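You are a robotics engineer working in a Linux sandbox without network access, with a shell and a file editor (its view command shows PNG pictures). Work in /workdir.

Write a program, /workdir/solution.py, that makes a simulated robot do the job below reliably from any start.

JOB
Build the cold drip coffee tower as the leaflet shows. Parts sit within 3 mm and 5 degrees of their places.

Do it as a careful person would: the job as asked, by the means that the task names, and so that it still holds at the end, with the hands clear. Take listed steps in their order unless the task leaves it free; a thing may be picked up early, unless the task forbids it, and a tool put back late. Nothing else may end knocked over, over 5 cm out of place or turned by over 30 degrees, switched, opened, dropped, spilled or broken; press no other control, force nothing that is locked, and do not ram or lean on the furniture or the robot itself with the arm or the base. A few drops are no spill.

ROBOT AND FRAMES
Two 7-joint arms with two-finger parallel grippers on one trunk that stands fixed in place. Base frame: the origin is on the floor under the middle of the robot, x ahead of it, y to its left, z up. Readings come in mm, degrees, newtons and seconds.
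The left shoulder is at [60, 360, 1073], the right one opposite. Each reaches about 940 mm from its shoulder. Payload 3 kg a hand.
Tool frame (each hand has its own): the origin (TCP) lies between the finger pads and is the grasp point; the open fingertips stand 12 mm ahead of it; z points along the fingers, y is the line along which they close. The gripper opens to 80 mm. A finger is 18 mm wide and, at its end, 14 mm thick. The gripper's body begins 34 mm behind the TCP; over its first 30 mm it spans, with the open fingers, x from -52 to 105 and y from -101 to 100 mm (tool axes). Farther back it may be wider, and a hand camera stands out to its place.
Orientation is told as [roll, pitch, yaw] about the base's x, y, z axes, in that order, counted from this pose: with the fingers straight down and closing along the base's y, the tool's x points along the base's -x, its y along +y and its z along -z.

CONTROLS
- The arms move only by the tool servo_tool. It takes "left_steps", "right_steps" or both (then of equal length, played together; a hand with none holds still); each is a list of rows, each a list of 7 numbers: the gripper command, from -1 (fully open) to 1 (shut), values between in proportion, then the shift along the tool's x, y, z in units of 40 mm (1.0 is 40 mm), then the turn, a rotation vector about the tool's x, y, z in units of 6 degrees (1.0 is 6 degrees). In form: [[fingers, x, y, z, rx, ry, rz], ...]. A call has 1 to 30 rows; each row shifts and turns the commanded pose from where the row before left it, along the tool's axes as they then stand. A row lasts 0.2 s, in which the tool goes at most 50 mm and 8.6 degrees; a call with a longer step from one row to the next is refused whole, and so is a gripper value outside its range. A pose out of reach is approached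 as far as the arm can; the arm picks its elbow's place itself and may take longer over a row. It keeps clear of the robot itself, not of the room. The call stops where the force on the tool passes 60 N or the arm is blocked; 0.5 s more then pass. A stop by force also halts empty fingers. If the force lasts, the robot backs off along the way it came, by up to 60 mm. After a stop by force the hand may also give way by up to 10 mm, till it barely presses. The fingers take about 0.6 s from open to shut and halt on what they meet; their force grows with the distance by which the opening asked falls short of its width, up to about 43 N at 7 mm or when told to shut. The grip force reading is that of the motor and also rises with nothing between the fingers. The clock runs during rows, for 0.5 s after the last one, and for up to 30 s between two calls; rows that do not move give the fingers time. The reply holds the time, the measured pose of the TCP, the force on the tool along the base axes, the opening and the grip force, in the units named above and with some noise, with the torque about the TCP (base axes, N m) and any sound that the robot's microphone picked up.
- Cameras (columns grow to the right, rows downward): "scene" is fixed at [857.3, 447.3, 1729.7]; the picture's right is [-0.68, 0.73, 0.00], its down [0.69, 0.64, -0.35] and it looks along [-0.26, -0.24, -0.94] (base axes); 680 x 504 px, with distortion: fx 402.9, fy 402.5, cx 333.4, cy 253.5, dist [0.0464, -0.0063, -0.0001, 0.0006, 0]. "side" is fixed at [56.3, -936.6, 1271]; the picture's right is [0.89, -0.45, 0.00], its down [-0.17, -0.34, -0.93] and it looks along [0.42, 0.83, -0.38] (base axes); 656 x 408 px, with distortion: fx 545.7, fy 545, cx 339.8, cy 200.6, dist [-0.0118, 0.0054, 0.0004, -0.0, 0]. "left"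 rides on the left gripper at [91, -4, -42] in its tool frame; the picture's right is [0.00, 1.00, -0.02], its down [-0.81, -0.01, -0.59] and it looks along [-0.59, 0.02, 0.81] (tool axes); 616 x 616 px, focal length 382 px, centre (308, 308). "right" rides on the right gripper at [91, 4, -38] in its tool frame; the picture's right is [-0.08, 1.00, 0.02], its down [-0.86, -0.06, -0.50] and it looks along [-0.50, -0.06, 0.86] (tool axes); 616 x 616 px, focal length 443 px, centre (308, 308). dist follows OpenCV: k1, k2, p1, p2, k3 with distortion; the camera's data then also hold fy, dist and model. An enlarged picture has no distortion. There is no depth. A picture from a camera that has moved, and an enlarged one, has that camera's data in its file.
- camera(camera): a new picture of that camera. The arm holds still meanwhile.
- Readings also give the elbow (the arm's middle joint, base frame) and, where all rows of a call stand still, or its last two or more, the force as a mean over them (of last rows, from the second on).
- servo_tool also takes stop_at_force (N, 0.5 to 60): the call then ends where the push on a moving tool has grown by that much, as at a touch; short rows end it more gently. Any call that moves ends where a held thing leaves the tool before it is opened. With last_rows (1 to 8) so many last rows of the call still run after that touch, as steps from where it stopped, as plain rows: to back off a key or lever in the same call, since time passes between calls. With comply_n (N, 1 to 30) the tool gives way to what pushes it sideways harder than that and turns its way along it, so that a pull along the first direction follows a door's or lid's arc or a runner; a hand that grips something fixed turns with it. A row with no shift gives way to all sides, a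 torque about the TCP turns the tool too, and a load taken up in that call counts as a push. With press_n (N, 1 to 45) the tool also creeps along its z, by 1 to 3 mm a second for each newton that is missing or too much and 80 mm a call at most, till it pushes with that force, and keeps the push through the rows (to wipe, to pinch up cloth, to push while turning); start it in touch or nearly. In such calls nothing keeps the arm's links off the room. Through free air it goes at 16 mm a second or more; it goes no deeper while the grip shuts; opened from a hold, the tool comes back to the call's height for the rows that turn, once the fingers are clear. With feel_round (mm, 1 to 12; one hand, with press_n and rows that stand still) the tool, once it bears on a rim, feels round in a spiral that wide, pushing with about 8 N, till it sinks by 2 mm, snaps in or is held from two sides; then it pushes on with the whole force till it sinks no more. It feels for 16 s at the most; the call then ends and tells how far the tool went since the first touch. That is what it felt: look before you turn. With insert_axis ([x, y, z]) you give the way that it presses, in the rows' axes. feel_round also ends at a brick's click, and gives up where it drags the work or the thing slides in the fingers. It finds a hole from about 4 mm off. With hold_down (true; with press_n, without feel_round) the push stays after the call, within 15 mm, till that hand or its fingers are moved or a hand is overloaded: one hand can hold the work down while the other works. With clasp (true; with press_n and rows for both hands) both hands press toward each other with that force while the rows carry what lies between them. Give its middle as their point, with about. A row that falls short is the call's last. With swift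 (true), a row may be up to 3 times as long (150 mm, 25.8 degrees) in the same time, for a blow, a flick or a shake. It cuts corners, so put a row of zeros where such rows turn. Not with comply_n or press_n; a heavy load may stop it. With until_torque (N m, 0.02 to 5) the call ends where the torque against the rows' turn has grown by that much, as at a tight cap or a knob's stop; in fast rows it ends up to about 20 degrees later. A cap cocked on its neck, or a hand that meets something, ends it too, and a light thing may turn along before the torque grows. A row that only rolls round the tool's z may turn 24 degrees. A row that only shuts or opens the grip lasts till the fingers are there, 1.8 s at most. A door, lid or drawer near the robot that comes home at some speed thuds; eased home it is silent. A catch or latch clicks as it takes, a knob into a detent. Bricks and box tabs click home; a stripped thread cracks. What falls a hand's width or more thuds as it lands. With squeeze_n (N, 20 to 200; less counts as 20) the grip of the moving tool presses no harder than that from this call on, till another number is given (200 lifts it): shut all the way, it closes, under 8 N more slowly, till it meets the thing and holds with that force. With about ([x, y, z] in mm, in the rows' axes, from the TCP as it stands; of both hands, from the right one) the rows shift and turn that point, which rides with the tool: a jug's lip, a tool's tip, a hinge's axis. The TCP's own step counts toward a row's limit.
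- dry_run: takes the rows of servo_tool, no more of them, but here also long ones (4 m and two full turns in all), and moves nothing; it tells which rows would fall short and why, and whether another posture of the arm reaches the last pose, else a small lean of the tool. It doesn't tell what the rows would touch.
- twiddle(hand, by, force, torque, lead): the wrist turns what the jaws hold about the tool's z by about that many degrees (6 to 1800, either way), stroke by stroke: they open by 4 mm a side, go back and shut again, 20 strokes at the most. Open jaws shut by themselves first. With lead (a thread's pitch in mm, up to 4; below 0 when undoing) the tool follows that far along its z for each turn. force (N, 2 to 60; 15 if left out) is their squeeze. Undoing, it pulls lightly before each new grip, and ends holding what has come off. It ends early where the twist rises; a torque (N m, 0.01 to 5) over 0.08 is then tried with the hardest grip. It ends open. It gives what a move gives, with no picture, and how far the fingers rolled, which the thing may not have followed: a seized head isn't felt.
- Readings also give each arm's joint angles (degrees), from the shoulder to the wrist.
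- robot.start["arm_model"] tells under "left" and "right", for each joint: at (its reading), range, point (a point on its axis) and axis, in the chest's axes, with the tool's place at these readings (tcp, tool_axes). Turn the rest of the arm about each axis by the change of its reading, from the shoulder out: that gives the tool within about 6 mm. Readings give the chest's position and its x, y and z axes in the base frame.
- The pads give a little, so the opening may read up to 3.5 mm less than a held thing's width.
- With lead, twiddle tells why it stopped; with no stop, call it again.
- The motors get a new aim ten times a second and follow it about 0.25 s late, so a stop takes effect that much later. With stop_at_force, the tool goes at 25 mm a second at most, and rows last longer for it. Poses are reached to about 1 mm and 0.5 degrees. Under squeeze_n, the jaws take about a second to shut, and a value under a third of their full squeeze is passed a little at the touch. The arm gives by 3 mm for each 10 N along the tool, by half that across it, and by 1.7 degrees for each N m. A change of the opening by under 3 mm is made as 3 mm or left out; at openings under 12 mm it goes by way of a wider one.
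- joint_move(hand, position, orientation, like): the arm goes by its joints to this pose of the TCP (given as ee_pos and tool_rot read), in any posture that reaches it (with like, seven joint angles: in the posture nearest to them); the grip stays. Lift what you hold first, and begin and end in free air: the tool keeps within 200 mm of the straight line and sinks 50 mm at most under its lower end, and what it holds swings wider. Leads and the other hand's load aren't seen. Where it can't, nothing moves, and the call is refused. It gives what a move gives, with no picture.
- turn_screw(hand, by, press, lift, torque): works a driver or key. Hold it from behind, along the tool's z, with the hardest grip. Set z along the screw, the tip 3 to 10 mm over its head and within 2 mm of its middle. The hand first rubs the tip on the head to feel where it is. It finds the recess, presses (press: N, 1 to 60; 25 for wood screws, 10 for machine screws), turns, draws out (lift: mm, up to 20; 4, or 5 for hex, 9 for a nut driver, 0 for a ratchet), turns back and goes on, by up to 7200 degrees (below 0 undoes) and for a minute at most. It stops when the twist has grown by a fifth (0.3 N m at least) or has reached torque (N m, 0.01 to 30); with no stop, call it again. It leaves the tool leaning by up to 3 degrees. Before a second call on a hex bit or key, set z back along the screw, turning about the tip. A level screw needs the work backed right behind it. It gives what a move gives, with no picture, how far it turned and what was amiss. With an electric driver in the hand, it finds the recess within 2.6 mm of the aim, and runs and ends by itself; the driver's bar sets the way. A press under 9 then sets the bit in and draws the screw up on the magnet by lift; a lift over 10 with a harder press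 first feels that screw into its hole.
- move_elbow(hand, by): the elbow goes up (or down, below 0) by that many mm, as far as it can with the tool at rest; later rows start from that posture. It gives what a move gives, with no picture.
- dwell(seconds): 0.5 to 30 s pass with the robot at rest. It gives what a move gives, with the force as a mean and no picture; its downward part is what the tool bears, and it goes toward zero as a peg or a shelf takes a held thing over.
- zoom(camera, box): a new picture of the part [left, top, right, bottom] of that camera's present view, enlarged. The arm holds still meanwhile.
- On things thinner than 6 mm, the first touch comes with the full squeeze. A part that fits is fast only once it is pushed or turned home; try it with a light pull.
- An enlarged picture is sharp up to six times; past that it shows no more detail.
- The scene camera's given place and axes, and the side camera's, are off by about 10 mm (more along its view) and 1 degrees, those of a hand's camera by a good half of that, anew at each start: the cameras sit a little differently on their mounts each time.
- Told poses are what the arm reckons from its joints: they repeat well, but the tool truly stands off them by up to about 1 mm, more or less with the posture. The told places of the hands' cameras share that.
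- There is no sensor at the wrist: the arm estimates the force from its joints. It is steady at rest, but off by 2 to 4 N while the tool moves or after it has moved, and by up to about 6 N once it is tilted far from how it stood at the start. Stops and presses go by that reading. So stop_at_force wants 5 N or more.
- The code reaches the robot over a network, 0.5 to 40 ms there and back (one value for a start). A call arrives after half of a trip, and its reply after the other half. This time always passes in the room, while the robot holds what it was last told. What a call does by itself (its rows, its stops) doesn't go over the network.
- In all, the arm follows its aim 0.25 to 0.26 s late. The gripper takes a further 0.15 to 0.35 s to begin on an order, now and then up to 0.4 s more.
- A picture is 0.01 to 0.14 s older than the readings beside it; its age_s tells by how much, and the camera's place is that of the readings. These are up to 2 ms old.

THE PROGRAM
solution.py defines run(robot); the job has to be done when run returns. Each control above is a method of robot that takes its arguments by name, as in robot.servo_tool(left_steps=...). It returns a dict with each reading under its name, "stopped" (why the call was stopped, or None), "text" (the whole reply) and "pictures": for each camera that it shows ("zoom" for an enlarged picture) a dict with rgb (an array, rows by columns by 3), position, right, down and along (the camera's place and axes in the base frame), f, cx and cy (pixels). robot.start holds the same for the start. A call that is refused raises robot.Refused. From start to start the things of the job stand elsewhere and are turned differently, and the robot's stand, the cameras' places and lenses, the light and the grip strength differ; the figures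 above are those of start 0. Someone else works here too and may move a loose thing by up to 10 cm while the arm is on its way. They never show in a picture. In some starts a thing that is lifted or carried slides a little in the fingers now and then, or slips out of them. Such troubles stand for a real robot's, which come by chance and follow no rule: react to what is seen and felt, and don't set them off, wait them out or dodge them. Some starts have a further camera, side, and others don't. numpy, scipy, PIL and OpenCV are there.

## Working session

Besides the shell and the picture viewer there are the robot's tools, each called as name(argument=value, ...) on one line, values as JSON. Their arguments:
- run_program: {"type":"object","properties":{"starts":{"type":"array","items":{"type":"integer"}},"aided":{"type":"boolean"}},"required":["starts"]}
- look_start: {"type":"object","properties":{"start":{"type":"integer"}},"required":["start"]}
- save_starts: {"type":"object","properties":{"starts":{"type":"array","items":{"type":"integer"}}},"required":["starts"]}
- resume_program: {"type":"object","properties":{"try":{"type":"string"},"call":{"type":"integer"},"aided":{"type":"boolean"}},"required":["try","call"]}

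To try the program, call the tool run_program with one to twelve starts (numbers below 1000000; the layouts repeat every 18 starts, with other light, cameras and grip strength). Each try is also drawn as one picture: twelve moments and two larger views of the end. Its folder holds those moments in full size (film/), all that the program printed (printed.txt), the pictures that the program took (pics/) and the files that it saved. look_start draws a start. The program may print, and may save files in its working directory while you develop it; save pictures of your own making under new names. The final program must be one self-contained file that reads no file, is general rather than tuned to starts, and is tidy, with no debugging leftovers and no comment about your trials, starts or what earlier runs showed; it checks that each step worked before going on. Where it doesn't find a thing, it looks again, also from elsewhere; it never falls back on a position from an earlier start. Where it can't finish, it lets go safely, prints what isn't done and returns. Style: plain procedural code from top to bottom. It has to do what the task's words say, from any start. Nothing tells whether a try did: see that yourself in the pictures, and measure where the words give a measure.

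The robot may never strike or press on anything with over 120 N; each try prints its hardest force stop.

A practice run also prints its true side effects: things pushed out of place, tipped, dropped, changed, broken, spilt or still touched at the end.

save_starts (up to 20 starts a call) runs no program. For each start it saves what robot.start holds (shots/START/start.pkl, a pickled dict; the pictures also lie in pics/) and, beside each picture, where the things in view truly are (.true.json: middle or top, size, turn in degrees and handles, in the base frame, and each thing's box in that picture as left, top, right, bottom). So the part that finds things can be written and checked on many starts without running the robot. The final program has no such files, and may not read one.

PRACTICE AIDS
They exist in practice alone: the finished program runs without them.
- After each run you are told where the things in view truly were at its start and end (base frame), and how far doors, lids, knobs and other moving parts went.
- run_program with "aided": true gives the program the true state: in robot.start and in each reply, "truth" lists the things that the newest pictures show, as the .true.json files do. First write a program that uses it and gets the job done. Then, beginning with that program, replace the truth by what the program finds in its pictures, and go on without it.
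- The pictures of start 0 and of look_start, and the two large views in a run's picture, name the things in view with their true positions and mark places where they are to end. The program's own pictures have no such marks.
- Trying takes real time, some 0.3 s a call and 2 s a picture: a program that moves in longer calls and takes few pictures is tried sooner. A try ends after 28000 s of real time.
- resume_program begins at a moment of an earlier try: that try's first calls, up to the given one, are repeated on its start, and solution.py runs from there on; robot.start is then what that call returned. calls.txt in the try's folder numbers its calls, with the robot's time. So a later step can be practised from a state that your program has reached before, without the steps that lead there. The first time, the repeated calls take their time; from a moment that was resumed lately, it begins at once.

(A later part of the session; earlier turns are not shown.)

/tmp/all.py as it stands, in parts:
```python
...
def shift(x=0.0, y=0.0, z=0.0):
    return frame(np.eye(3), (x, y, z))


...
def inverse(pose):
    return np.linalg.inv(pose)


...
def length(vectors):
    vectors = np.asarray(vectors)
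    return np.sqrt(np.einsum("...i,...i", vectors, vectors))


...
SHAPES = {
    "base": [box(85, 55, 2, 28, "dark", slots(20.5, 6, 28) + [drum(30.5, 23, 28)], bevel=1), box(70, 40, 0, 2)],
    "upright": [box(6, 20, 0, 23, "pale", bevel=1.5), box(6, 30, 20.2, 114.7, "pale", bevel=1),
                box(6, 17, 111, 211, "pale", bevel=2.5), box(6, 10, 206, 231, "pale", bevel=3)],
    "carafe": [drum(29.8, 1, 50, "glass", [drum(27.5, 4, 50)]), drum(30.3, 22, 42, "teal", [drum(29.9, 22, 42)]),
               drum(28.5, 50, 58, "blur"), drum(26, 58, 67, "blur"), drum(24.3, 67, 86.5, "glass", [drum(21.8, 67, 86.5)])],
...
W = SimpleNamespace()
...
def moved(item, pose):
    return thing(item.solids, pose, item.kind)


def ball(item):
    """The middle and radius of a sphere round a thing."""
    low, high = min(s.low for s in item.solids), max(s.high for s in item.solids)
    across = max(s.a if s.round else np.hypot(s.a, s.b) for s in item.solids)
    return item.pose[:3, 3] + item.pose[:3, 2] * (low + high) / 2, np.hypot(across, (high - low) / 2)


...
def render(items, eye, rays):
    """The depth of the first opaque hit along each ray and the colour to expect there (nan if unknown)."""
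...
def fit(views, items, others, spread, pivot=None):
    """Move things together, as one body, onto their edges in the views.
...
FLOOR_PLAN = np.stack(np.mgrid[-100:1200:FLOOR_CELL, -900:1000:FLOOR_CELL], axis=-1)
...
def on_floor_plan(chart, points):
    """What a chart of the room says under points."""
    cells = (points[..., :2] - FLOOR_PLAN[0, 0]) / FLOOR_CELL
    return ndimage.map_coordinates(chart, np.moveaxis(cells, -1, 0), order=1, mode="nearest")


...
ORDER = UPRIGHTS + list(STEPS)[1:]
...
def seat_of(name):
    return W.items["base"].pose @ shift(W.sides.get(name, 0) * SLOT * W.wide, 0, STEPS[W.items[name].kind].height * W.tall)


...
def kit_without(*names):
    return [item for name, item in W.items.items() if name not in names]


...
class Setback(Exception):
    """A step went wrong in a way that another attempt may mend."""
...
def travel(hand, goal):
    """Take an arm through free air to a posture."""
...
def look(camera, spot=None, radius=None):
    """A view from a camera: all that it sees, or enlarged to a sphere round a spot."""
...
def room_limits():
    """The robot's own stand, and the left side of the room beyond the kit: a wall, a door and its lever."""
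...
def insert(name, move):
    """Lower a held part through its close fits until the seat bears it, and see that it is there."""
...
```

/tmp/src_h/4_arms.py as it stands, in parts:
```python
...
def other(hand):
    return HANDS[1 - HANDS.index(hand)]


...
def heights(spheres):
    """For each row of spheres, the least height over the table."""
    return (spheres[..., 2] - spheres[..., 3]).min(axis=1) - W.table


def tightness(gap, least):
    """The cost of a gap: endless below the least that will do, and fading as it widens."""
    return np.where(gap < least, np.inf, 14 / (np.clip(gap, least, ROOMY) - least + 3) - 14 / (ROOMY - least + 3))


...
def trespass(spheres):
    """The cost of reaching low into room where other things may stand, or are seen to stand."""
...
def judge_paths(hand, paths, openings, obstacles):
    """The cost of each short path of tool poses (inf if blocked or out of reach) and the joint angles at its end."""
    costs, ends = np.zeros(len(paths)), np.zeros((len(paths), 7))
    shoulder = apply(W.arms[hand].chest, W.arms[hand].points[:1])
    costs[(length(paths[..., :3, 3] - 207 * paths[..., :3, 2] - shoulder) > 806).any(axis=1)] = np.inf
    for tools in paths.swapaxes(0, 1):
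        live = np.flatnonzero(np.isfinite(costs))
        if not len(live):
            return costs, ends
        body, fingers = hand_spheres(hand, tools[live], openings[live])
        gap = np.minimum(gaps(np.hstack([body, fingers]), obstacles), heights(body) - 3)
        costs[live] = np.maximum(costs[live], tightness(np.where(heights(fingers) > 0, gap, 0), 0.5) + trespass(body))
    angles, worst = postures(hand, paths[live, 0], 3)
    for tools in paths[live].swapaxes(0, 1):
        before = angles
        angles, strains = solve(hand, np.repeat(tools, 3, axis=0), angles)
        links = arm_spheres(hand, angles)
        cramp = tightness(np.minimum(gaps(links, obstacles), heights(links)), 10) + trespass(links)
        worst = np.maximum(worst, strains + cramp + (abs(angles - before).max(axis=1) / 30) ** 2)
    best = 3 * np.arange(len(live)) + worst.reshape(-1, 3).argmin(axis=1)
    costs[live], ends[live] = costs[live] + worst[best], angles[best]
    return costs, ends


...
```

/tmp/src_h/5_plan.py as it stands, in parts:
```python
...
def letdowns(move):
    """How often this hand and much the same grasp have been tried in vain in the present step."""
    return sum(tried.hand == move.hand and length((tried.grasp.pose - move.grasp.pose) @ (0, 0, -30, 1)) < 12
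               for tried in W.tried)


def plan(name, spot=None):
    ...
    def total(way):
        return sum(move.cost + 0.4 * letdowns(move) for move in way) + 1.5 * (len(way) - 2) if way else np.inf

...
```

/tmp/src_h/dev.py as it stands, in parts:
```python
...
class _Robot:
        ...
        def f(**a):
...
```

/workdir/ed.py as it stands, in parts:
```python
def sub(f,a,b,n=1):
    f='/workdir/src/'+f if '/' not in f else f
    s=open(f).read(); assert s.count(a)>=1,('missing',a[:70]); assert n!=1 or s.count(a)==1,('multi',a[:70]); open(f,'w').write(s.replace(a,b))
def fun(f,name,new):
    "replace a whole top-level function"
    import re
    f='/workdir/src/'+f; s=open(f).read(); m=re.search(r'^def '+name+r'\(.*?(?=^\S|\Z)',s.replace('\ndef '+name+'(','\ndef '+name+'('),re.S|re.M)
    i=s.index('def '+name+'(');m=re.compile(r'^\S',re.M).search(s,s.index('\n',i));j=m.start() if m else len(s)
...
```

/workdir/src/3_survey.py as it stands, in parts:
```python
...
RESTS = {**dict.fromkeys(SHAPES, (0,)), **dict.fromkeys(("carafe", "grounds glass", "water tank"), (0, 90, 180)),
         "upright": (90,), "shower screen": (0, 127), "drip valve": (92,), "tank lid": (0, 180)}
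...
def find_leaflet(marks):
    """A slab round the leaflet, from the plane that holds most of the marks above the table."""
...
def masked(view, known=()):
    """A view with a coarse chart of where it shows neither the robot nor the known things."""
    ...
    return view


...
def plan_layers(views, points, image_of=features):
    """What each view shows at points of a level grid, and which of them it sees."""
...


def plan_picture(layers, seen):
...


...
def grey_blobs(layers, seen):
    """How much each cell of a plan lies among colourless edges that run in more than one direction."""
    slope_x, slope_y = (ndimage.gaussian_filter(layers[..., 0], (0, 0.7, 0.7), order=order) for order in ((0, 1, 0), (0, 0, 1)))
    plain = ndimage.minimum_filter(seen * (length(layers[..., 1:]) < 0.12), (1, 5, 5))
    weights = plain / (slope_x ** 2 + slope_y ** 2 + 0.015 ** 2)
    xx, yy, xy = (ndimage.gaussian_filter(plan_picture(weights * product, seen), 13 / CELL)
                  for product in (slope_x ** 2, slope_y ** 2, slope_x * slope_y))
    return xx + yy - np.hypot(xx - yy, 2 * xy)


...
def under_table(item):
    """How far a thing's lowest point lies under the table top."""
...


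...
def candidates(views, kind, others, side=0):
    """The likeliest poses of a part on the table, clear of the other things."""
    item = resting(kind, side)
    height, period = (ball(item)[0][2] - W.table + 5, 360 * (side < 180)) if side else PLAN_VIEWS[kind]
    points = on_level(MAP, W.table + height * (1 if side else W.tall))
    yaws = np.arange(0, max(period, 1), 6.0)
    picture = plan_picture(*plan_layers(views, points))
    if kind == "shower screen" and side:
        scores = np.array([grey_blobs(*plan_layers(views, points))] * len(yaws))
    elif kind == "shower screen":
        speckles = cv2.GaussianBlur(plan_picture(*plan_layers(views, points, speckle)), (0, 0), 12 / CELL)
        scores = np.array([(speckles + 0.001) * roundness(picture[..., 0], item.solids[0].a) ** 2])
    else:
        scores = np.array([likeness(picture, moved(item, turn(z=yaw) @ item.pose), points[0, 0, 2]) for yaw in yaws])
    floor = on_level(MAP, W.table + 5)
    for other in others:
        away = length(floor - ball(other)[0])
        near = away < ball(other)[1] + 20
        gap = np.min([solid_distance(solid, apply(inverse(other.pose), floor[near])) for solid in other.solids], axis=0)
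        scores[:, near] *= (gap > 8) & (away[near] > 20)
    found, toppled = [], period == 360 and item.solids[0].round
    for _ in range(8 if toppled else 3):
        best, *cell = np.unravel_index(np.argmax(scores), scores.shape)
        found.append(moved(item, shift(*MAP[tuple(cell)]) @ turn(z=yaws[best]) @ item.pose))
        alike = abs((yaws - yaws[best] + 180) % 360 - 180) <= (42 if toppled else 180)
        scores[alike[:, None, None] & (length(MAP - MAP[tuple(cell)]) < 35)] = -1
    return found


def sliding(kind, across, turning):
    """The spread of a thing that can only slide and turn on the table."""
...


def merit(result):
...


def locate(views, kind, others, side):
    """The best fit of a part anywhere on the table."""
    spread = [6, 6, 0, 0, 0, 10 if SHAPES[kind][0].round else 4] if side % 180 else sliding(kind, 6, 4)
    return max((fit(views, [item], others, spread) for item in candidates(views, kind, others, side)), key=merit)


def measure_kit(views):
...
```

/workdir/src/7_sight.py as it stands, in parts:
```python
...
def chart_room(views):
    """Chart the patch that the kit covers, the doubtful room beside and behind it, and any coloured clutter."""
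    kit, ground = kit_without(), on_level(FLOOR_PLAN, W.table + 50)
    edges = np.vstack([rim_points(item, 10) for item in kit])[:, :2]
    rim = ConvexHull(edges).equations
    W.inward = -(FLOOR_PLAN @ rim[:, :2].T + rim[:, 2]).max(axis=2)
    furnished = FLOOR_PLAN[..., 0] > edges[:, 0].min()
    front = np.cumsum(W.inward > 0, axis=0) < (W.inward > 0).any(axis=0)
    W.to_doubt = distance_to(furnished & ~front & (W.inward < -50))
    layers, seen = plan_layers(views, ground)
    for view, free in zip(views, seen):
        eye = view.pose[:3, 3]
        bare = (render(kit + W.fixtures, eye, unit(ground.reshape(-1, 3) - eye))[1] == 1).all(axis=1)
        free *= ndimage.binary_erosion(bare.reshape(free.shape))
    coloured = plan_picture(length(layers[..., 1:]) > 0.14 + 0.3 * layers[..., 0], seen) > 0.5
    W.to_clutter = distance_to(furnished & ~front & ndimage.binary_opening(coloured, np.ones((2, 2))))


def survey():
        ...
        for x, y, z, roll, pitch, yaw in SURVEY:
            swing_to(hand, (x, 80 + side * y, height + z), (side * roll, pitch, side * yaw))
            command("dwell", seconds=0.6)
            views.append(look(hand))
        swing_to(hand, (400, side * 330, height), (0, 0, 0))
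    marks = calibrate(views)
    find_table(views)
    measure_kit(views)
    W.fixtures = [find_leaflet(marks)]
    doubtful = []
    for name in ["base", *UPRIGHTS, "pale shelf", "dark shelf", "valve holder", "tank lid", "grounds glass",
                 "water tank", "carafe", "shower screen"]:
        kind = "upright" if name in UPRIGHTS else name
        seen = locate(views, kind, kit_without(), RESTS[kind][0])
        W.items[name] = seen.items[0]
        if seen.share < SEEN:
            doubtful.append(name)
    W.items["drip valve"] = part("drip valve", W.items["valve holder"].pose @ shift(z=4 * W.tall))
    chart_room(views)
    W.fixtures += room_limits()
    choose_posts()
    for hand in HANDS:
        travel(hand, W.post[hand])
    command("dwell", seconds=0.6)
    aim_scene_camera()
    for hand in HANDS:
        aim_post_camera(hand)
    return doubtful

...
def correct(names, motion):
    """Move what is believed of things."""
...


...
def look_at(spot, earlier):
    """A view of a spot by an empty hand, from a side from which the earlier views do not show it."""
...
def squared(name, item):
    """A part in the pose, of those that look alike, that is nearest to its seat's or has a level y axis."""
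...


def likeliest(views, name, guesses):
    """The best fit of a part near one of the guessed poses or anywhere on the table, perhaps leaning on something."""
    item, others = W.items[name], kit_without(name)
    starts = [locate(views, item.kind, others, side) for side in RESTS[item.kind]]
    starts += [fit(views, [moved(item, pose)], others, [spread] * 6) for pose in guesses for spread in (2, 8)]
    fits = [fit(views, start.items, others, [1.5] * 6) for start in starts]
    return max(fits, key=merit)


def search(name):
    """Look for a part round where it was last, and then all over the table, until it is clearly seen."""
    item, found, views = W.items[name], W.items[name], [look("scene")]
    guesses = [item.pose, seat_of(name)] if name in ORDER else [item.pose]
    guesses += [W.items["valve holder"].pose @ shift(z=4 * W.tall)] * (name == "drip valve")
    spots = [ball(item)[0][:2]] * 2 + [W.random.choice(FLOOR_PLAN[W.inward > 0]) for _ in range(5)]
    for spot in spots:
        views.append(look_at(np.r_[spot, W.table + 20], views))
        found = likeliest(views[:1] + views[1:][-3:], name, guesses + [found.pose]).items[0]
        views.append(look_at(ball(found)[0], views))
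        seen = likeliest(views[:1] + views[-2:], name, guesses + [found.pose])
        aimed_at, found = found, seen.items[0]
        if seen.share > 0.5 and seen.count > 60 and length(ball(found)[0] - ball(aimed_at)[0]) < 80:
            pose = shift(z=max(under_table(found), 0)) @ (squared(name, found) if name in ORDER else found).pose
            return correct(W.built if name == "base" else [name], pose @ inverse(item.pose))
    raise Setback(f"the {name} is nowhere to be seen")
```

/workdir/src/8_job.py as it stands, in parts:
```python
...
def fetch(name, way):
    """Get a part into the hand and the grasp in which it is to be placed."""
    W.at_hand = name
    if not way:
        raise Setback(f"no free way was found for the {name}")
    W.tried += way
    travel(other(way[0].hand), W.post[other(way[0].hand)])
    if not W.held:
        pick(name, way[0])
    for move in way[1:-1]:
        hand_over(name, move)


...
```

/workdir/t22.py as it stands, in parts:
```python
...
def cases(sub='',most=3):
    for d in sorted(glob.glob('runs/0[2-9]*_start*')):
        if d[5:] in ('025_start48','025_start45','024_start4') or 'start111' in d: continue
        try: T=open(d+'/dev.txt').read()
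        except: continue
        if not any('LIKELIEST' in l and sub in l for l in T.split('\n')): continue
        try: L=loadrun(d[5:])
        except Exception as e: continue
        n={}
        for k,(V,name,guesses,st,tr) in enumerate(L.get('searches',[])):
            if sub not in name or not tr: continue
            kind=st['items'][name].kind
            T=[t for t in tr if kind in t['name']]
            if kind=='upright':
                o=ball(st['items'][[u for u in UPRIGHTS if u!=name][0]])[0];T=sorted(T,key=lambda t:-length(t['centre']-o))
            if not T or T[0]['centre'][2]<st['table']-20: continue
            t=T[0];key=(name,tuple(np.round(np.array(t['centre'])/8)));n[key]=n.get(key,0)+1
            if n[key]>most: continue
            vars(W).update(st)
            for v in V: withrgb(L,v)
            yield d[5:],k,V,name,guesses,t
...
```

View /workdir/v/f.png

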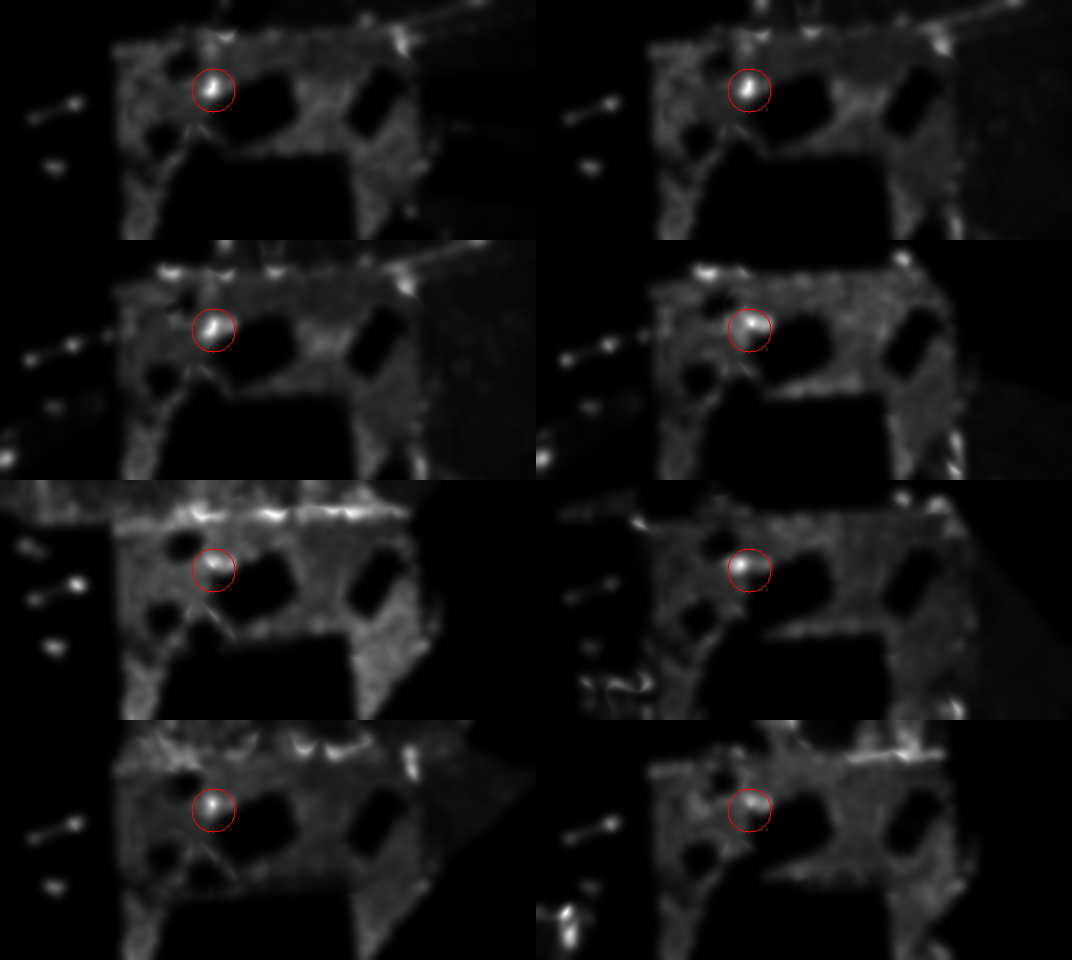

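```bash
cd /workdir && export OMP_NUM_THREADS=1 && cat > /tmp/e.py <<'EOF'
import sys; sys.path.insert(0,'/workdir')
from ed import *
sub('3_survey.py','0.015 ** 2','0.02 ** 2')
sub('3_survey.py','''        scores = np.array([grey_blobs(*plan_layers(views, points))] * len(yaws))
''','''        item = moved(item, shift(*-item.pose[:2, 3]) @ item.pose)
        scores, count = np.array([grey_blobs(layers, seen)] * len(yaws)), 3 * count
''')
sub('3_survey.py','''    yaws = np.arange(0, max(period, 1), 6.0)
    picture = plan_picture(*plan_layers(views, points))
''','''    yaws, toppled = np.arange(0, max(period, 1), 6.0), period == 360 and item.solids[0].round
    layers, seen = plan_layers(views, points)
    picture, found, count = plan_picture(layers, seen), [], 8 if toppled else 3
''')
sub('3_survey.py','''    found, toppled = [], period == 360 and item.solids[0].round
    for _ in range(8 if toppled else 3):
''','''    for _ in range(count):
''')
fun('3_survey.py','locate','''def locate(views, kind, others, side):
    """The best fit of a part anywhere on the table."""
    spread = [6, 6, 0, 0, 0, 10 if SHAPES[kind][0].round else 4] if side % 180 else sliding(kind, 6, 4)
    best = max((fit(views, [item], others, spread) for item in candidates(views, kind, others, side)), key=merit)
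    return max(best, fit(views, best.items, others, spread), key=merit)
''')
fun('7_sight.py','likeliest','''def likeliest(views, name, guesses):
    """The best fit of a part near one of the guessed poses or anywhere on the table, perhaps leaning on something."""
    item, others = W.items[name], kit_without(name)
    views = [masked(view, others + [W.leaflet]) for view in views]
    starts = [locate(views, item.kind, others, side) for side in RESTS[item.kind]]
    starts += [fit(views, [moved(item, pose)], others, [spread] * 6) for pose in guesses for spread in (2, 8)]
    fits = [fit(views, start.items, others, [1.5] * 6) for start in starts]
    inward = on_floor_plan(W.inward, np.array([ball(seen.items[0])[0] for seen in fits]))
    return fits[np.argmax([merit(seen) for seen in fits] * np.exp(np.minimum(inward, 0) / 500))]


def first_guesses(name):
    """Where a part may be besides lying on the table: where it was unless that is in mid air, or in its seat or holder."""
    item = W.items[name]
    if name in ORDER and length((item.pose - seat_of(name))[:2, 3]) < 60:
        return [item.pose, seat_of(name)]
    guesses = [item.pose] if under_table(item) > -35 else []
    return guesses + [W.items["valve holder"].pose @ shift(z=4 * W.tall)] * (name == "drip valve")
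''')
fun('7_sight.py','search','''def search(name):
    """Look for a part round where it was last, and then all over the table, until it is clearly seen."""
    item, views, guesses, lead = W.items[name], [look("scene")], first_guesses(name), []
    spots = [ball(item)[0][:2]] * 2 + [W.random.choice(FLOOR_PLAN[W.inward > 0]) for _ in range(5)]
    for spot in spots:
        views.append(look_at(np.r_[spot, W.table + 20], views))
        glimpsed = likeliest(views[:1] + views[1:][-3:], name, guesses + lead).items[0]
        views.append(look_at(ball(glimpsed)[0], views))
        seen = likeliest(views[:1] + views[-2:], name, guesses + [glimpsed.pose])
        found, lead = seen.items[0], [seen.items[0].pose]
        if seen.share > 0.5 and seen.count > 60 and length(ball(found)[0] - ball(glimpsed)[0]) < 80:
            pose = shift(z=max(under_table(found), 0)) @ (squared(name, found) if name in ORDER else found).pose
            return correct(W.built if name == "base" else [name], pose @ inverse(item.pose))
    raise Setback(f"the {name} is nowhere to be seen")
''')
sub('7_sight.py','    W.fixtures = [find_leaflet(marks)]\n','    W.leaflet = find_leaflet(marks)\n')
sub('7_sight.py','    W.fixtures += room_limits()\n','    W.fixtures = [W.leaflet, *room_limits()]\n')
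sub('7_sight.py','render(kit + W.fixtures,','render(kit + [W.leaflet],')
EOF
python3 /tmp/e.py; sed -i "s/            vars(W).update(st)/            vars(W).update(st);W.leaflet=W.fixtures[0];guesses=first_guesses(name)/" t22.py
(python3 t22.py '' 0 2 > /tmp/a0.txt 2>&1 & python3 t22.py '' 1 2 > /tmp/a1.txt 2>&1; wait); sort -V /tmp/a0.txt /tmp/a1.txt > /tmp/search_new.txt; wc -l /tmp/search_new.txt; grep "BAD\|158\|Error\|sh 0.[1-4]" /tmp/search_new.txt
```

```text
153 /tmp/search_new.txt
024_start1 4 shower screen sh 0.59 n 139 err 18 lean 2/0 BAD 1.5s
024_start1 5 shower screen sh 0.56 n 203 err 18 lean 2/0 BAD 1.9s
024_start1 6 shower screen sh 0.57 n 149 err 13 lean 8/0 BAD 1.6s
024_start11 0 shower screen sh 0.42 n 143 err 88 lean 1/0 BAD 1.5s
024_start11 1 shower screen sh 0.43 n 147 err 88 lean 3/0 BAD 1.8s
024_start11 2 shower screen sh 0.66 n 70 err 385 lean 0/0 BAD 1.3s
027_start64 3 grounds glass sh 0.44 n 467 err 1 lean 1/0  4.5s
027_start64 4 grounds glass sh 0.48 n 714 err 1 lean 1/0  4.8s
028_start74 0 shower screen sh 0.70 n 50 err 452 lean 0/131 BAD 1.3s
028_start74 1 shower screen sh 0.40 n 132 err 18 lean 9/131 BAD 1.7s
028_start74 2 shower screen sh 0.43 n 171 err 20 lean 2/131 BAD 2.0s
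035_start158 0 second upright sh 0.97 n 302 err 2 lean 90/90  3.8s
035_start158 1 second upright sh 0.92 n 504 err 1 lean 90/90  3.8s
035_start158 2 pale shelf sh 0.87 n 360 err 1 lean 0/0  1.7s
035_start158 3 pale shelf sh 0.88 n 684 err 1 lean 0/0  1.7s
035_start158 4 shower screen sh 0.63 n 119 err 2 lean 127/129  1.4s
035_start158 5 shower screen sh 0.62 n 172 err 2 lean 127/129  1.8s
035_start158 6 shower screen sh 0.77 n 251 err 1 lean 128/129  2.0s
```

```bash
cd /workdir && grep "027_start64 [34]" /tmp/search_old.txt; cat mkr.py; sed -n 340,348p runs/035_start158/calls.txt | cut -c1-200; grep -v "fit#\|check\|swing\|opening" runs/035_start152/dev.txt | awk "/^PICK water tank/{p=1} p{print; n++} n>60{exit}" | cut -c1-170
```

```text
027_start64 3 grounds glass sh 0.44 n 466 err 1 lean 1/0  5.2s
027_start64 4 grounds glass sh 0.48 n 715 err 1 lean 1/0  4.7s
"python3 mkr.py RUN_startN [state#]: dev build that restores that try's state and goes on with take_stock + build"
import sys,pickle,glob,zlib,base64
L=pickle.load(open(f'runs/{sys.argv[1]}/dev.pkl','rb'))
S=dict(L['states'][int(sys.argv[2])][3] if len(sys.argv)>2 and sys.argv[2]!='end' else L['end']); S.pop('reply')
S.update({k:v.astype('float16') for k,v in L['room'].items() if k!='lens'})
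S['lens']={c:{**p,'rgb':p['rgb']*0} for c,p in L['room']['lens'].items()}
blob=base64.b64encode(zlib.compress(pickle.dumps((S,L['start'])))).decode()
src=''.join(open(f).read() for f in sorted(glob.glob('src/[0-9]_*.py')))+f'''
def survey():
    import pickle,zlib,base64
    S,start=pickle.loads(zlib.decompress(base64.b64decode("{blob}")))
    vars(W).update(S)
    for k in ('inward','to_doubt','to_clutter'): setattr(W,k,getattr(W,k).astype(float))
    W.arms={{}};W.tried=[]
    W.reply=start
    for h in HANDS: learn_arm(h,start)
    command("dwell",seconds=0.5)
    for h in HANDS: W.grip[h]=1.0 if h in W.held else 1-min(W.reply[h+'_gripper_width'],80)/40
    take_stock()
    return []
def begin(robot): W.robot=robot
def make_way(name): pass
'''+open('src/dev.py').read()+''.join('\n'+a for a in sys.argv[3:])
open('solution.py','w').write(src);print(len(src))
340 519.8 s servo_tool
341 522.9 s servo_tool
342 524.2 s joint_move
343 525.4 s joint_move
344 526.7 s joint_move
345 528.4 s servo_tool
346 530.2 s joint_move
347 531.2 s joint_move
348 532.9 s joint_move
PICK water tank l[0,0,79 t15 v w65]0.4 t 676.1 state 18 call 444
   glide l 686.0 pick [ -0.2  -8.2 -53.9] left [-0.6  0.2 -0.9] 0.2 dF [0.3 0.9 0.7] w 74.1 
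   glide l 689.5 pick [-0.3  8.4 53. ] left [0.4 0.1 1.3] 0.0 dF [ 1.1 -2.2 -1.2] w 74.1 
Setback: the water tank is not where it was
   LIKELIEST#2 water tank ['s143', 'r144'] sh 0.60 n 376 [ 668.5 -190.   848.8] lean 0 ([668.0, -191.0, 848.0], 0)
   LIKELIEST#3 water tank ['s143', 'r144', 'r145'] sh 0.63 n 676 [ 668.7 -190.3  848.4] lean 1 ([668.0, -191.0, 848.0], 0)
PICK water tank r[2,0,78 t45 ^ w65]0.3 t 718.5 state 19 call 473
   glide r 735.1 pick [  3.2 -18.2 -49. ] left [-0.3  0.5 -0.7] 0.1 dF [1.1 0.6 0.4] w 74.1 
   glide r 738.3 pick [  0.8  -5.2 -24.7] left [-0.2 -0.7  0.3] 0.3 dF [-1.2 -1.3  0.2] w 74.1 
   grip water tank 65.9 64.8 47.0 True
   glide r 743.1 pick [ 0.  0. 50.] left [0.6 0.4 0.6] 0.0 dF [-0.4 -0.4 -1.1] w 64.8 
PLACE water tank r[2,0,78 t45 ^ w65]0.7 t 743.1 state 20 call 484
   ! joint_move 744.6 stopped (right hand): the held thing left the tool; the commanded pose is now the measured one
Setback: the water tank slipped out of the fingers
   LIKELIEST#4 water tank ['s151', 'r152'] sh 0.69 n 287 [ 619.7 -228.7  837.2] lean 91 ([619.0, -229.0, 836.0], 91)
   LIKELIEST#5 water tank ['s151', 'r152', 'r153'] sh 0.64 n 530 [ 619.9 -228.7  836.4] lean 91 ([619.0, -229.0, 836.0], 91)
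PICK water tank r[2,0,19 t120 ^ w65]3.2 t 774.1 state 21 call 506
   glide r 792.2 pick [ -2.5 -17.8 -51. ] left [-0.9  0.7  0. ] 0.2 dF [ 0.7 -0.2  1.1] w 73.6 
   glide r 795.8 pick [  1.2  -8.8 -24.8] left [ 0.2 -1.7 -4.5] 0.5 dF [ 1.  -1.5 -2.2] w 73.6 HIT
   glide r 798.9 pick [ 0.7 25.6 71.3] left [0.  0.1 0.4] 0.4 dF [-1.   1.  -2.1] w 73.6 
Setback: the water tank is not where it was
   LIKELIEST#6 water tank ['s159', 'r160'] sh 0.64 n 350 [ 621.2 -233.4  836.5] lean 90 ([621.0, -234.0, 836.0], 90)
   LIKELIEST#7 water tank ['s159', 'r160', 'r161'] sh 0.68 n 651 [ 621.7 -233.4  836.4] lean 90 ([621.0, -234.0, 836.0], 90)
PICK water tank r[-2,0,19 t120 v w65]4.3 t 826.5 state 22 call 536
   glide r 848.1 pick [ -4.6 -18.6 -50.1] left [-0.   0.7 -0.1] 0.1 dF [-0.2 -0.1  0.2] w 73.6 
   glide r 851.6 pick [  1.1  -8.2 -24. ] left [ 0.6 -1.1 -3.6] 0.7 dF [ 0.4  1.2 -0.7] w 73.6 HIT
   glide r 854.7 pick [ 4.1 26.4 70.3] left [ 1.2 -0.5  1.2] 0.4 dF [-2.1  0.1  0.1] w 73.6 
Setback: the water tank is not where it was
   LIKELIEST#8 water tank ['s167', 'r168'] sh 0.59 n 349 [ 622.2 -236.3  837.1] lean 90 ([623.0, -237.0, 836.0], 90)
   LIKELIEST#9 water tank ['s167', 'r168', 'r169'] sh 0.71 n 647 [ 623.1 -237.5  836.1] lean 90 ([623.0, -237.0, 836.0], 90)
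PICK water tank l[-2,0,19 t120 v w65]4.9 t 897.3 state 23 call 571
   glide l 911.5 pick [ -3.5 -19.8 -49.3] left [-0.7  0.3 -0.1] 0.4 dF [ 1.1 -1.2 -1. ] w 74.1 
   glide l 915.0 pick [ -0.2  -8.8 -24.7] left [ 0.5 -2.4 -4.8] 0.5 dF [0.5 0.3 1.1] w 74.1 HIT
   glide l 918.2 pick [ 3.5 26.5 69.1] left [-0.5  1.  -0.5] 0.6 dF [-0.2 -1.   0.5] w 74.1 
Setback: the water tank is not where it was
   LIKELIEST#10 water tank ['s175', 'r176'] sh 0.61 n 394 [ 626.3 -242.   835. ] lean 90 ([625.0, -242.0, 836.0], 90)
   LIKELIEST#11 water tank ['s175', 'r176', 'r177'] sh 0.64 n 647 [ 625.5 -241.5  836. ] lean 90 ([625.0, -242.0, 836.0], 90)
PICK water tank r[2,0,19 t120 ^ w65]5.5 t 950.5 state 24 call 603
   glide r 968.4 pick [ -3.8 -17.2 -50.7] left [ 0.4  0.5 -0.3] 0.3 dF [-2.9  0.6  2.8] w 73.6 
   glide r 971.9 pick [  1.3  -8.  -24.1] left [ 0.4 -2.1 -4.6] 0.7 dF [ 1.  -2.4 -1.7] w 73.6 HIT
   glide r 975.0 pick [ 3.4 23.5 69.9] left [-0.1 -0.8  0.7] 0.4 dF [ 0.2  2.2 -0.6] w 73.6 
Setback: the water tank is not where it was
   LIKELIEST#12 water tank ['s183', 'r184'] sh 0.64 n 356 [ 626.2 -244.4  836.8] lean 91 ([627.0, -244.0, 836.0], 90)
   LIKELIEST#13 water tank ['s183', 'r184', 'r185'] sh 0.68 n 603 [ 626.6 -244.4  836.3] lean 90 ([627.0, -244.0, 836.0], 90)
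PICK water tank r[2,0,19 t120 ^ w65]6.4 t 1004.5 state 25 call 634
   glide r 1024.5 pick [ -3.2 -17.2 -51.3] left [-0.   0.7  0.3] 0.1 dF [-0.3 -1.9 -0.4] w 73.6 
   glide r 1027.6 pick [  0.4  -8.7 -23.7] left [-1.1 -1.3 -5. ] 0.3 dF [0.1 1.4 1.7] w 73.6 HIT
   glide r 1030.8 pick [ 1.7 25.3 70.3] left [-0.1 -0.9 -0.8] 0.3 dF [-1.3 -0.1 -2.6] w 73.6 
Setback: the water tank is not where it was
   LIKELIEST#14 water tank ['s191', 'r192'] sh 0.63 n 358 [ 628.9 -248.3  837.1] lean 90 ([629.0, -248.0, 836.0], 90)
   LIKELIEST#15 water tank ['s191', 'r192', 'r193'] sh 0.73 n 669 [ 629.2 -248.4  836.1] lean 90 ([629.0, -248.0, 836.0], 90)
PICK water tank l[2,0,19 t120 ^ w65]7.9 t 1091.9 state 26 call 667
   glide l 1105.8 pick [ -3.5 -18.  -49.7] left [-0.5  0.2 -1. ] 0.4 dF [-1.2 -1.3 -1. ] w 74.1 
   glide l 1109.2 pick [  0.2  -8.2 -24.9] left [ 0.3 -2.  -5. ] 0.4 dF [ 1.2  0.7 -0.4] w 74.1 HIT
   glide l 1112.3 pick [ 3.  24.3 68.7] left [-0.7  0.4  0.7] 0.4 dF [ 0.6 -0.4  1. ] w 74.1 
Setback: the water tank is not where it was
   LIKELIEST#16 water tank ['s199', 'r200'] sh 0.65 n 360 [ 631.1 -251.6  835.3] lean 90 ([630.0, -252.0, 836.0], 90)
   LIKELIEST#17 water tank ['s199', 'r200', 'r201'] sh 0.68 n 603 [ 630.7 -251.8  836.4] lean 90 ([630.0, -252.0, 836.0], 90)
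PICK water tank r[-2,0,19 t120 v w65]8.3 t 1139.7 state 27 call 698
   glide r 1182.7 pick [ -5.7 -18.8 -50.1] left [-1.  -0.1  0.1] 0.1 dF [0.3 1.1 1.3] w 73.6 
   glide r 1186.2 pick [  0.2  -8.2 -23.2] left [-0.1 -0.9 -3.4] 0.5 dF [-1.   0.1 -0.7] w 73.6 HIT
```

```bash
cd /workdir && grep -n " 795.8 s" runs/035_start152/calls.txt; grep -v "fit#\|check\|swing\|opening" runs/035_start152/dev.txt | awk "/state 28 /{p=1} p{print; n++} n>22{exit}" | cut -c1-170; sed -i 's/    vars(W).update(S)$/    vars(W).update(S);W.leaflet=W.fixtures[0]/' mkr.py; python3 mkr.py 035_start152 21 "
def take_stock(): pass
def build(d):
    it=W.items['water tank'];spot=tool_now('right')[:3,3]+20*UP
    print('REL',inverse(it.pose)@tool_now('right'))
    V=[look('right'),look('scene',spot,80)]
    obs=surroundings()+robot_now('right')
    for dirn in ((-1,0.3,0.35),(0.8,0.6,0.35),(-0.6,0.8,0.25)):
        eyes=spot+W.random.uniform(260,420,(400,1))*unit(W.random.normal(dirn,0.1,(400,3)))
        a=viewpoint('left',eyes,spot,lambda p:0,obs)
        if a is None: continue
        travel('left',a);command('dwell',seconds=.5);V.append(look('left',spot,75))
def withdraw(): pass
"
```

```text
515:515 795.8 s servo_tool
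PICK water tank r[2,0,18 t135 ^ w65]8.5 t 1217.5 state 28 call 730
   glide r 1259.7 pick [-12.1 -15.7 -49.3] left [-0.8  0.1 -0. ] 0.2 dF [ 2.1  0.3 -1.1] w 73.6 
   glide r 1262.9 pick [ -4.7  -4.2 -24.3] left [-0.   0.2 -0.4] 0.2 dF [-1.2 -0.3  0.2] w 73.6 
   grip water tank 65.9 65.4 46.2 True
   glide r 1268.2 pick [ 0.  0. 50.] left [ 0.1 -0.4 -0.3] 0.0 dF [ 0.6  1.2 -0.5] w 65.4 
HAND_OVER water tank l[-2,0,76 t75 v w65]1.8 t 1268.2 state 29 call 742
   glide l 1286.5 hand_over [ -4.  -21.2 -13.7] left [-0.   0.7  0.1] 0.5 dF [1.  0.5 2.4] w 79.9 
   glide l 1289.4 hand_over [ -5.6 -27.5 -20. ] left [ 0.5 -0.  -0.5] 0.3 dF [ 1.  -1.5 -3.3] w 79.9 
   grip water tank 65.9 65.0 46.7 True
   glide r 1295.4 let_go [  1.2 -58.8  11.8] left [-0.1  0.9 -0.4] 0.0 dF [ 1.1  0.3 -1. ] w 71.4 
PLACE water tank l[-2,0,76 t75 v w65]1.3 t 1300.1 state 30 call 765
   joint [39.1 67.1 64.5] -> [38.6 66.2 65. ] lean 1.0
   glide l 1314.8 line_up [ 62.9 -45.4 -49.4] left [0.5 0.6 0.8] 0.2 dF [ 0.4 -1.   0.7] w 65.0 
   joint [-0.7  0.3 14.8] -> [-0.8  0.8 14.6] lean 0.2
   glide l 1325.2 enter [  0.    0.  -11.5] left [ 0.2 -0.9  0.2] 0.0 dF [ 0.2  1.3 -0.8] w 65.0 
   glide l 1332.3 insert [ 0.   0.  -9.1] left [ 0.2 -0.  -5.6] 0.1 dF [ 0.6 -1.3  1.7] w 65.0 HIT
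   joint [-0.2  0.3 -0.4] -> [-0.2 -0.2 -0.2] lean 0.5
  before release water tank off [ 0.1 -0.4 -0.2] ang 0.5 ('TRUE err', array([-0.2,  0.5,  0.6]), 'tilt', 0, 'foot 219.1')
   glide l 1337.8 let_go [-63.2  44.3  31.2] left [0.7 0.1 0.1] 0.4 dF [1.3 2.2 0.5] w 70.8 
   joint [-0.2 -0.2 -0.2] -> [-0.1 -0.1 -0.1] lean 0.2
  after release water tank off [-0.  -0.3 -0.1] ang 0.2 ('TRUE err', array([0.3, 0.6, 0.8]), 'tilt', 0, 'foot 219.1')
PICK drip valve l[6,0,118 t90 ^ w12]1.0 t 1337.8 state 31 call 799
   glide l 1351.7 pick [ -1.5   0.3 -54.9] left [-0.2  0.3  0.4] 0.5 dF [-0.3  0.1  0.9] w 20.9 
218379
```

resume_program(try="035_start152", call=515, aided=true)

```text
start 152: the program ran to its end; ended at 839 s after 39 calls; force stops 0; side effects: the hand isn't clear of dt tank; picture: runs/036_start152/film.png
truly, at the start (base frame, mm): tower base middle [714.0, 189.0, 818.0], turned -95.0 degrees; tower upright middle [672.0, 369.0, 810.0], turned -13.0 degrees; tower upright middle [663.0, 472.0, 810.0], turned -13.0 degrees; pale shelf middle [581.0, 220.0, 811.0], turned -114.0 degrees; dark shelf middle [836.0, 380.0, 811.0], turned 95.0 degrees; glass carafe middle [853.0, -18.0, 847.0], turned 130.0 degrees; grounds glass middle [739.0, -43.0, 835.0], turned 96.0 degrees; shower screen middle [586.0, -26.0, 818.0], turned 100.0 degrees; water tank middle [600.0, -168.0, 848.0], turned 156.0 degrees; drip valve middle [837.0, 132.0, 872.0], turned 51.0 degrees; tank lid middle [785.0, -176.0, 813.0], turned 120.0 degrees; knock box middle [752.0, -364.0, 822.0], turned -139.0 degrees; knock rod middle [652.0, -413.0, 790.0], turned -59.0 degrees; valve holder middle [837.0, 132.0, 818.0], turned -85.0 degrees
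truly, at the end (base frame, mm): tower base middle [714.0, 190.0, 818.0], turned -95.0 degrees; tower upright middle [709.0, 128.0, 927.0], turned -95.0 degrees; tower upright middle [720.0, 251.0, 927.0], turned -95.0 degrees; pale shelf middle [714.0, 190.0, 933.0], turned 85.0 degrees; dark shelf middle [714.0, 189.0, 1029.0], turned 85.0 degrees; glass carafe middle [715.0, 190.0, 870.0], turned 140.0 degrees; grounds glass middle [715.0, 190.0, 959.0], turned 120.0 degrees; shower screen middle [714.0, 190.0, 984.0], turned 140.0 degrees; water tank middle [621.0, -233.0, 836.0], turned 132.0 degrees; drip valve middle [659.0, -69.0, 812.0], turned -157.0 degrees; tank lid middle [785.0, -176.0, 813.0], turned 120.0 degrees; knock box middle [752.0, -364.0, 822.0], turned -139.0 degrees; knock rod middle [652.0, -413.0, 790.0], turned -59.0 degrees; valve holder middle [837.0, 132.0, 818.0], turned -85.0 degrees; leaflet middle [1005.0, 139.0, 938.0], turned -90.0 degrees
truly, parts that move: door lever turns from 0 (shut) to 40 (open) degrees: -0 at the start, -0 to -0 on the way, -0 at the end
['REL [[-0.4  0.5  0.7 -3.9]', 'Not done: water tank, drip valve, tank lid']
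```

```bash
cd /workdir && grep -A4 REL runs/036_start152/dev.txt; ls runs/036_start152/pics | tail -12; python3 - <<'EOF'
import cv2,glob,numpy as np
F=[f for f in sorted(glob.glob('/workdir/runs/036_start152/pics/*.png')) if '/000_' not in f][-6:]
ims=[cv2.resize(cv2.imread(f),(520,520),interpolation=cv2.INTER_AREA) for f in F];ims+=[ims[0]*0]*(-len(ims)%3)
cv2.imwrite('/workdir/v/f.png',np.vstack([np.hstack(ims[k:k+3]) for k in range(0,len(ims),3)]))
EOF
```

```text
REL [[-0.4  0.5  0.7 -3.9]
 [-0.3 -0.9  0.4  2. ]
 [ 0.9 -0.   0.5 20.1]
 [ 0.   0.   0.   1. ]]
   swing l 799.0 [ 432.  403. 1197.] [  0. -45.  -6. 144.  -3.  63. -37.] dq 0 w 79.9  
562_right.json
562_right.png
563_zoom.json
563_zoom.png
571_zoom.json
571_zoom.png
588_zoom.json
588_zoom.png
600_zoom.json
600_zoom.png
```

View /workdir/v/f.png

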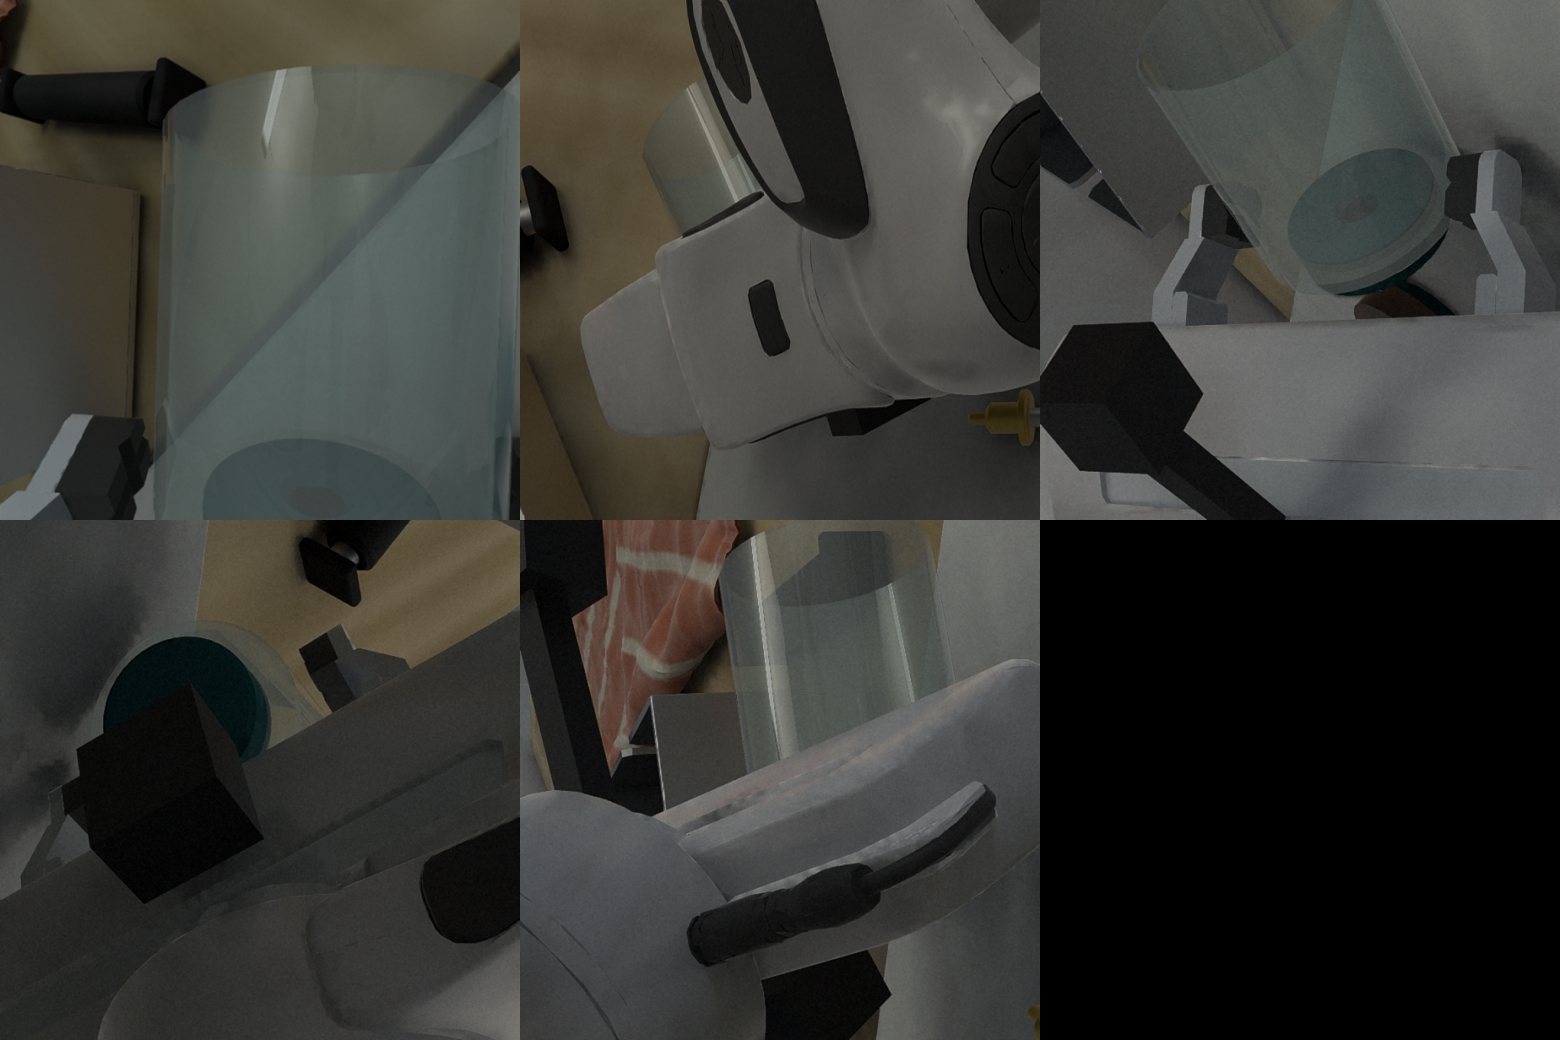

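```bash
cd /workdir && export OMP_NUM_THREADS=1 && cat > /tmp/e.py <<'EOF'
import sys; sys.path.insert(0,'/workdir')
from ed import *
sub('4_arms.py','''def tightness(''','''def tip_heights(tools, openings):
    """For each tool pose, the height of the fingertips' lowest corner over the table."""
    rise = tools[:, 2]
    return rise[:, 3] + 12 * rise[:, 2] - 8.75 * abs(rise[:, 0]) - (openings / 2 + 14) * abs(rise[:, 1]) - W.table


def tightness(''')
sub('4_arms.py','''        costs[live] = np.maximum(costs[live], tightness(np.where(heights(fingers) > 0, gap, 0), 0.5) + trespass(body))
''','''        gap *= (heights(fingers) > 0) & (tip_heights(tools[live], openings[live]) > -0.8)
        costs[live] = np.maximum(costs[live], tightness(gap, 0.5) + trespass(body))
''')
sub('8_job.py','''    W.tried += way
    travel(other(way[0].hand), W.post[other(way[0].hand)])
''','''    travel(other(way[0].hand), W.post[other(way[0].hand)])
    W.tried.append(way[0])
''')
sub('8_job.py','''    for move in way[1:-1]:
        hand_over''','''    for move in way[1:-1]:
        W.tried.append(move)
        hand_over''')
sub('5_plan.py','0.4 * letdowns(move)','0.8 * letdowns(move)')
EOF
python3 /tmp/e.py; python3 mkr.py 035_start158 13 "
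_sv=survey
_ts=take_stock
def take_stock():
    W.held={};W.grip['right']=1.0
    _ts()
    globals()['take_stock']=_ts
_cm=command
def command(c,**k):
    globals()['command']=_cm
    try: return _cm(c,**k)
    except Setback: pass
"
```

```text
221132
```

resume_program(try="035_start158", call=344, aided=true)

```text
start 158: the program ran to its end; ended at 921 s after 232 calls; force stops 0; side effects: none; picture: runs/037_start158/film.png
truly, at the start (base frame, mm): tower base middle [709.0, 116.0, 730.0], turned -69.0 degrees; tower upright middle [679.0, 295.0, 723.0], turned 7.0 degrees; tower upright middle [827.0, 262.0, 723.0], turned 102.0 degrees; pale shelf middle [608.0, 73.0, 724.0], turned 104.0 degrees; dark shelf middle [696.0, 418.0, 724.0], turned 149.0 degrees; glass carafe middle [756.0, -27.0, 756.0], turned -72.0 degrees; grounds glass middle [616.0, -193.0, 745.0], turned -138.0 degrees; shower screen middle [846.0, -154.0, 730.0], turned -100.0 degrees; water tank middle [600.0, -54.0, 757.0], turned -75.0 degrees; drip valve middle [833.0, -9.0, 778.0], turned -74.0 degrees; tank lid middle [786.0, -111.0, 726.0], turned -49.0 degrees; washing-up liquid middle [608.0, -418.0, 820.0], turned -74.0 degrees; valve holder middle [833.0, -9.0, 730.0], turned -89.0 degrees; knock rod middle [716.0, -381.0, 725.0], turned -69.0 degrees; knock box middle [870.0, -379.0, 757.0], turned -95.0 degrees; door lever middle [359.0, 627.0, 981.0], turned to -0.0 degrees (shut 0.0, open 40.0)
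truly, at the end (base frame, mm): tower base middle [712.0, 118.0, 730.0], turned -66.0 degrees; tower upright middle [734.0, 68.0, 827.0], turned -67.0 degrees; tower upright middle [690.0, 168.0, 827.0], turned -67.0 degrees; pale shelf middle [712.0, 118.0, 832.0], turned 113.0 degrees; dark shelf middle [696.0, 418.0, 724.0], turned 149.0 degrees; glass carafe middle [712.0, 118.0, 777.0], turned -79.0 degrees; grounds glass middle [713.0, 118.0, 856.0], turned -99.0 degrees; shower screen middle [667.0, 13.0, 728.0], turned 39.0 degrees; water tank middle [600.0, -54.0, 757.0], turned -75.0 degrees; drip valve middle [833.0, -9.0, 778.0], turned -74.0 degrees; tank lid middle [786.0, -111.0, 726.0], turned -49.0 degrees; door lever middle [359.0, 627.0, 981.0], turned to -0.0 degrees (shut 0.0, open 40.0)
truly, parts that move: door lever turns from 0 (shut) to 40 (open) degrees: -0 at the start, -0 to -0 on the way, -0 at the end; door turns from 0 (shut) to 100 (open) degrees: 0 at the start, 0 to 0 on the way, 0 at the end
['Setback: no free way was found for the shower screen', 'Setback: no free way was found for the shower screen', 'Setback: no free way was found for the shower screen', 'Setback: no free way was found for the shower screen', 'Not done: shower screen, dark shelf, water tank, drip valve, tank lid']
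```

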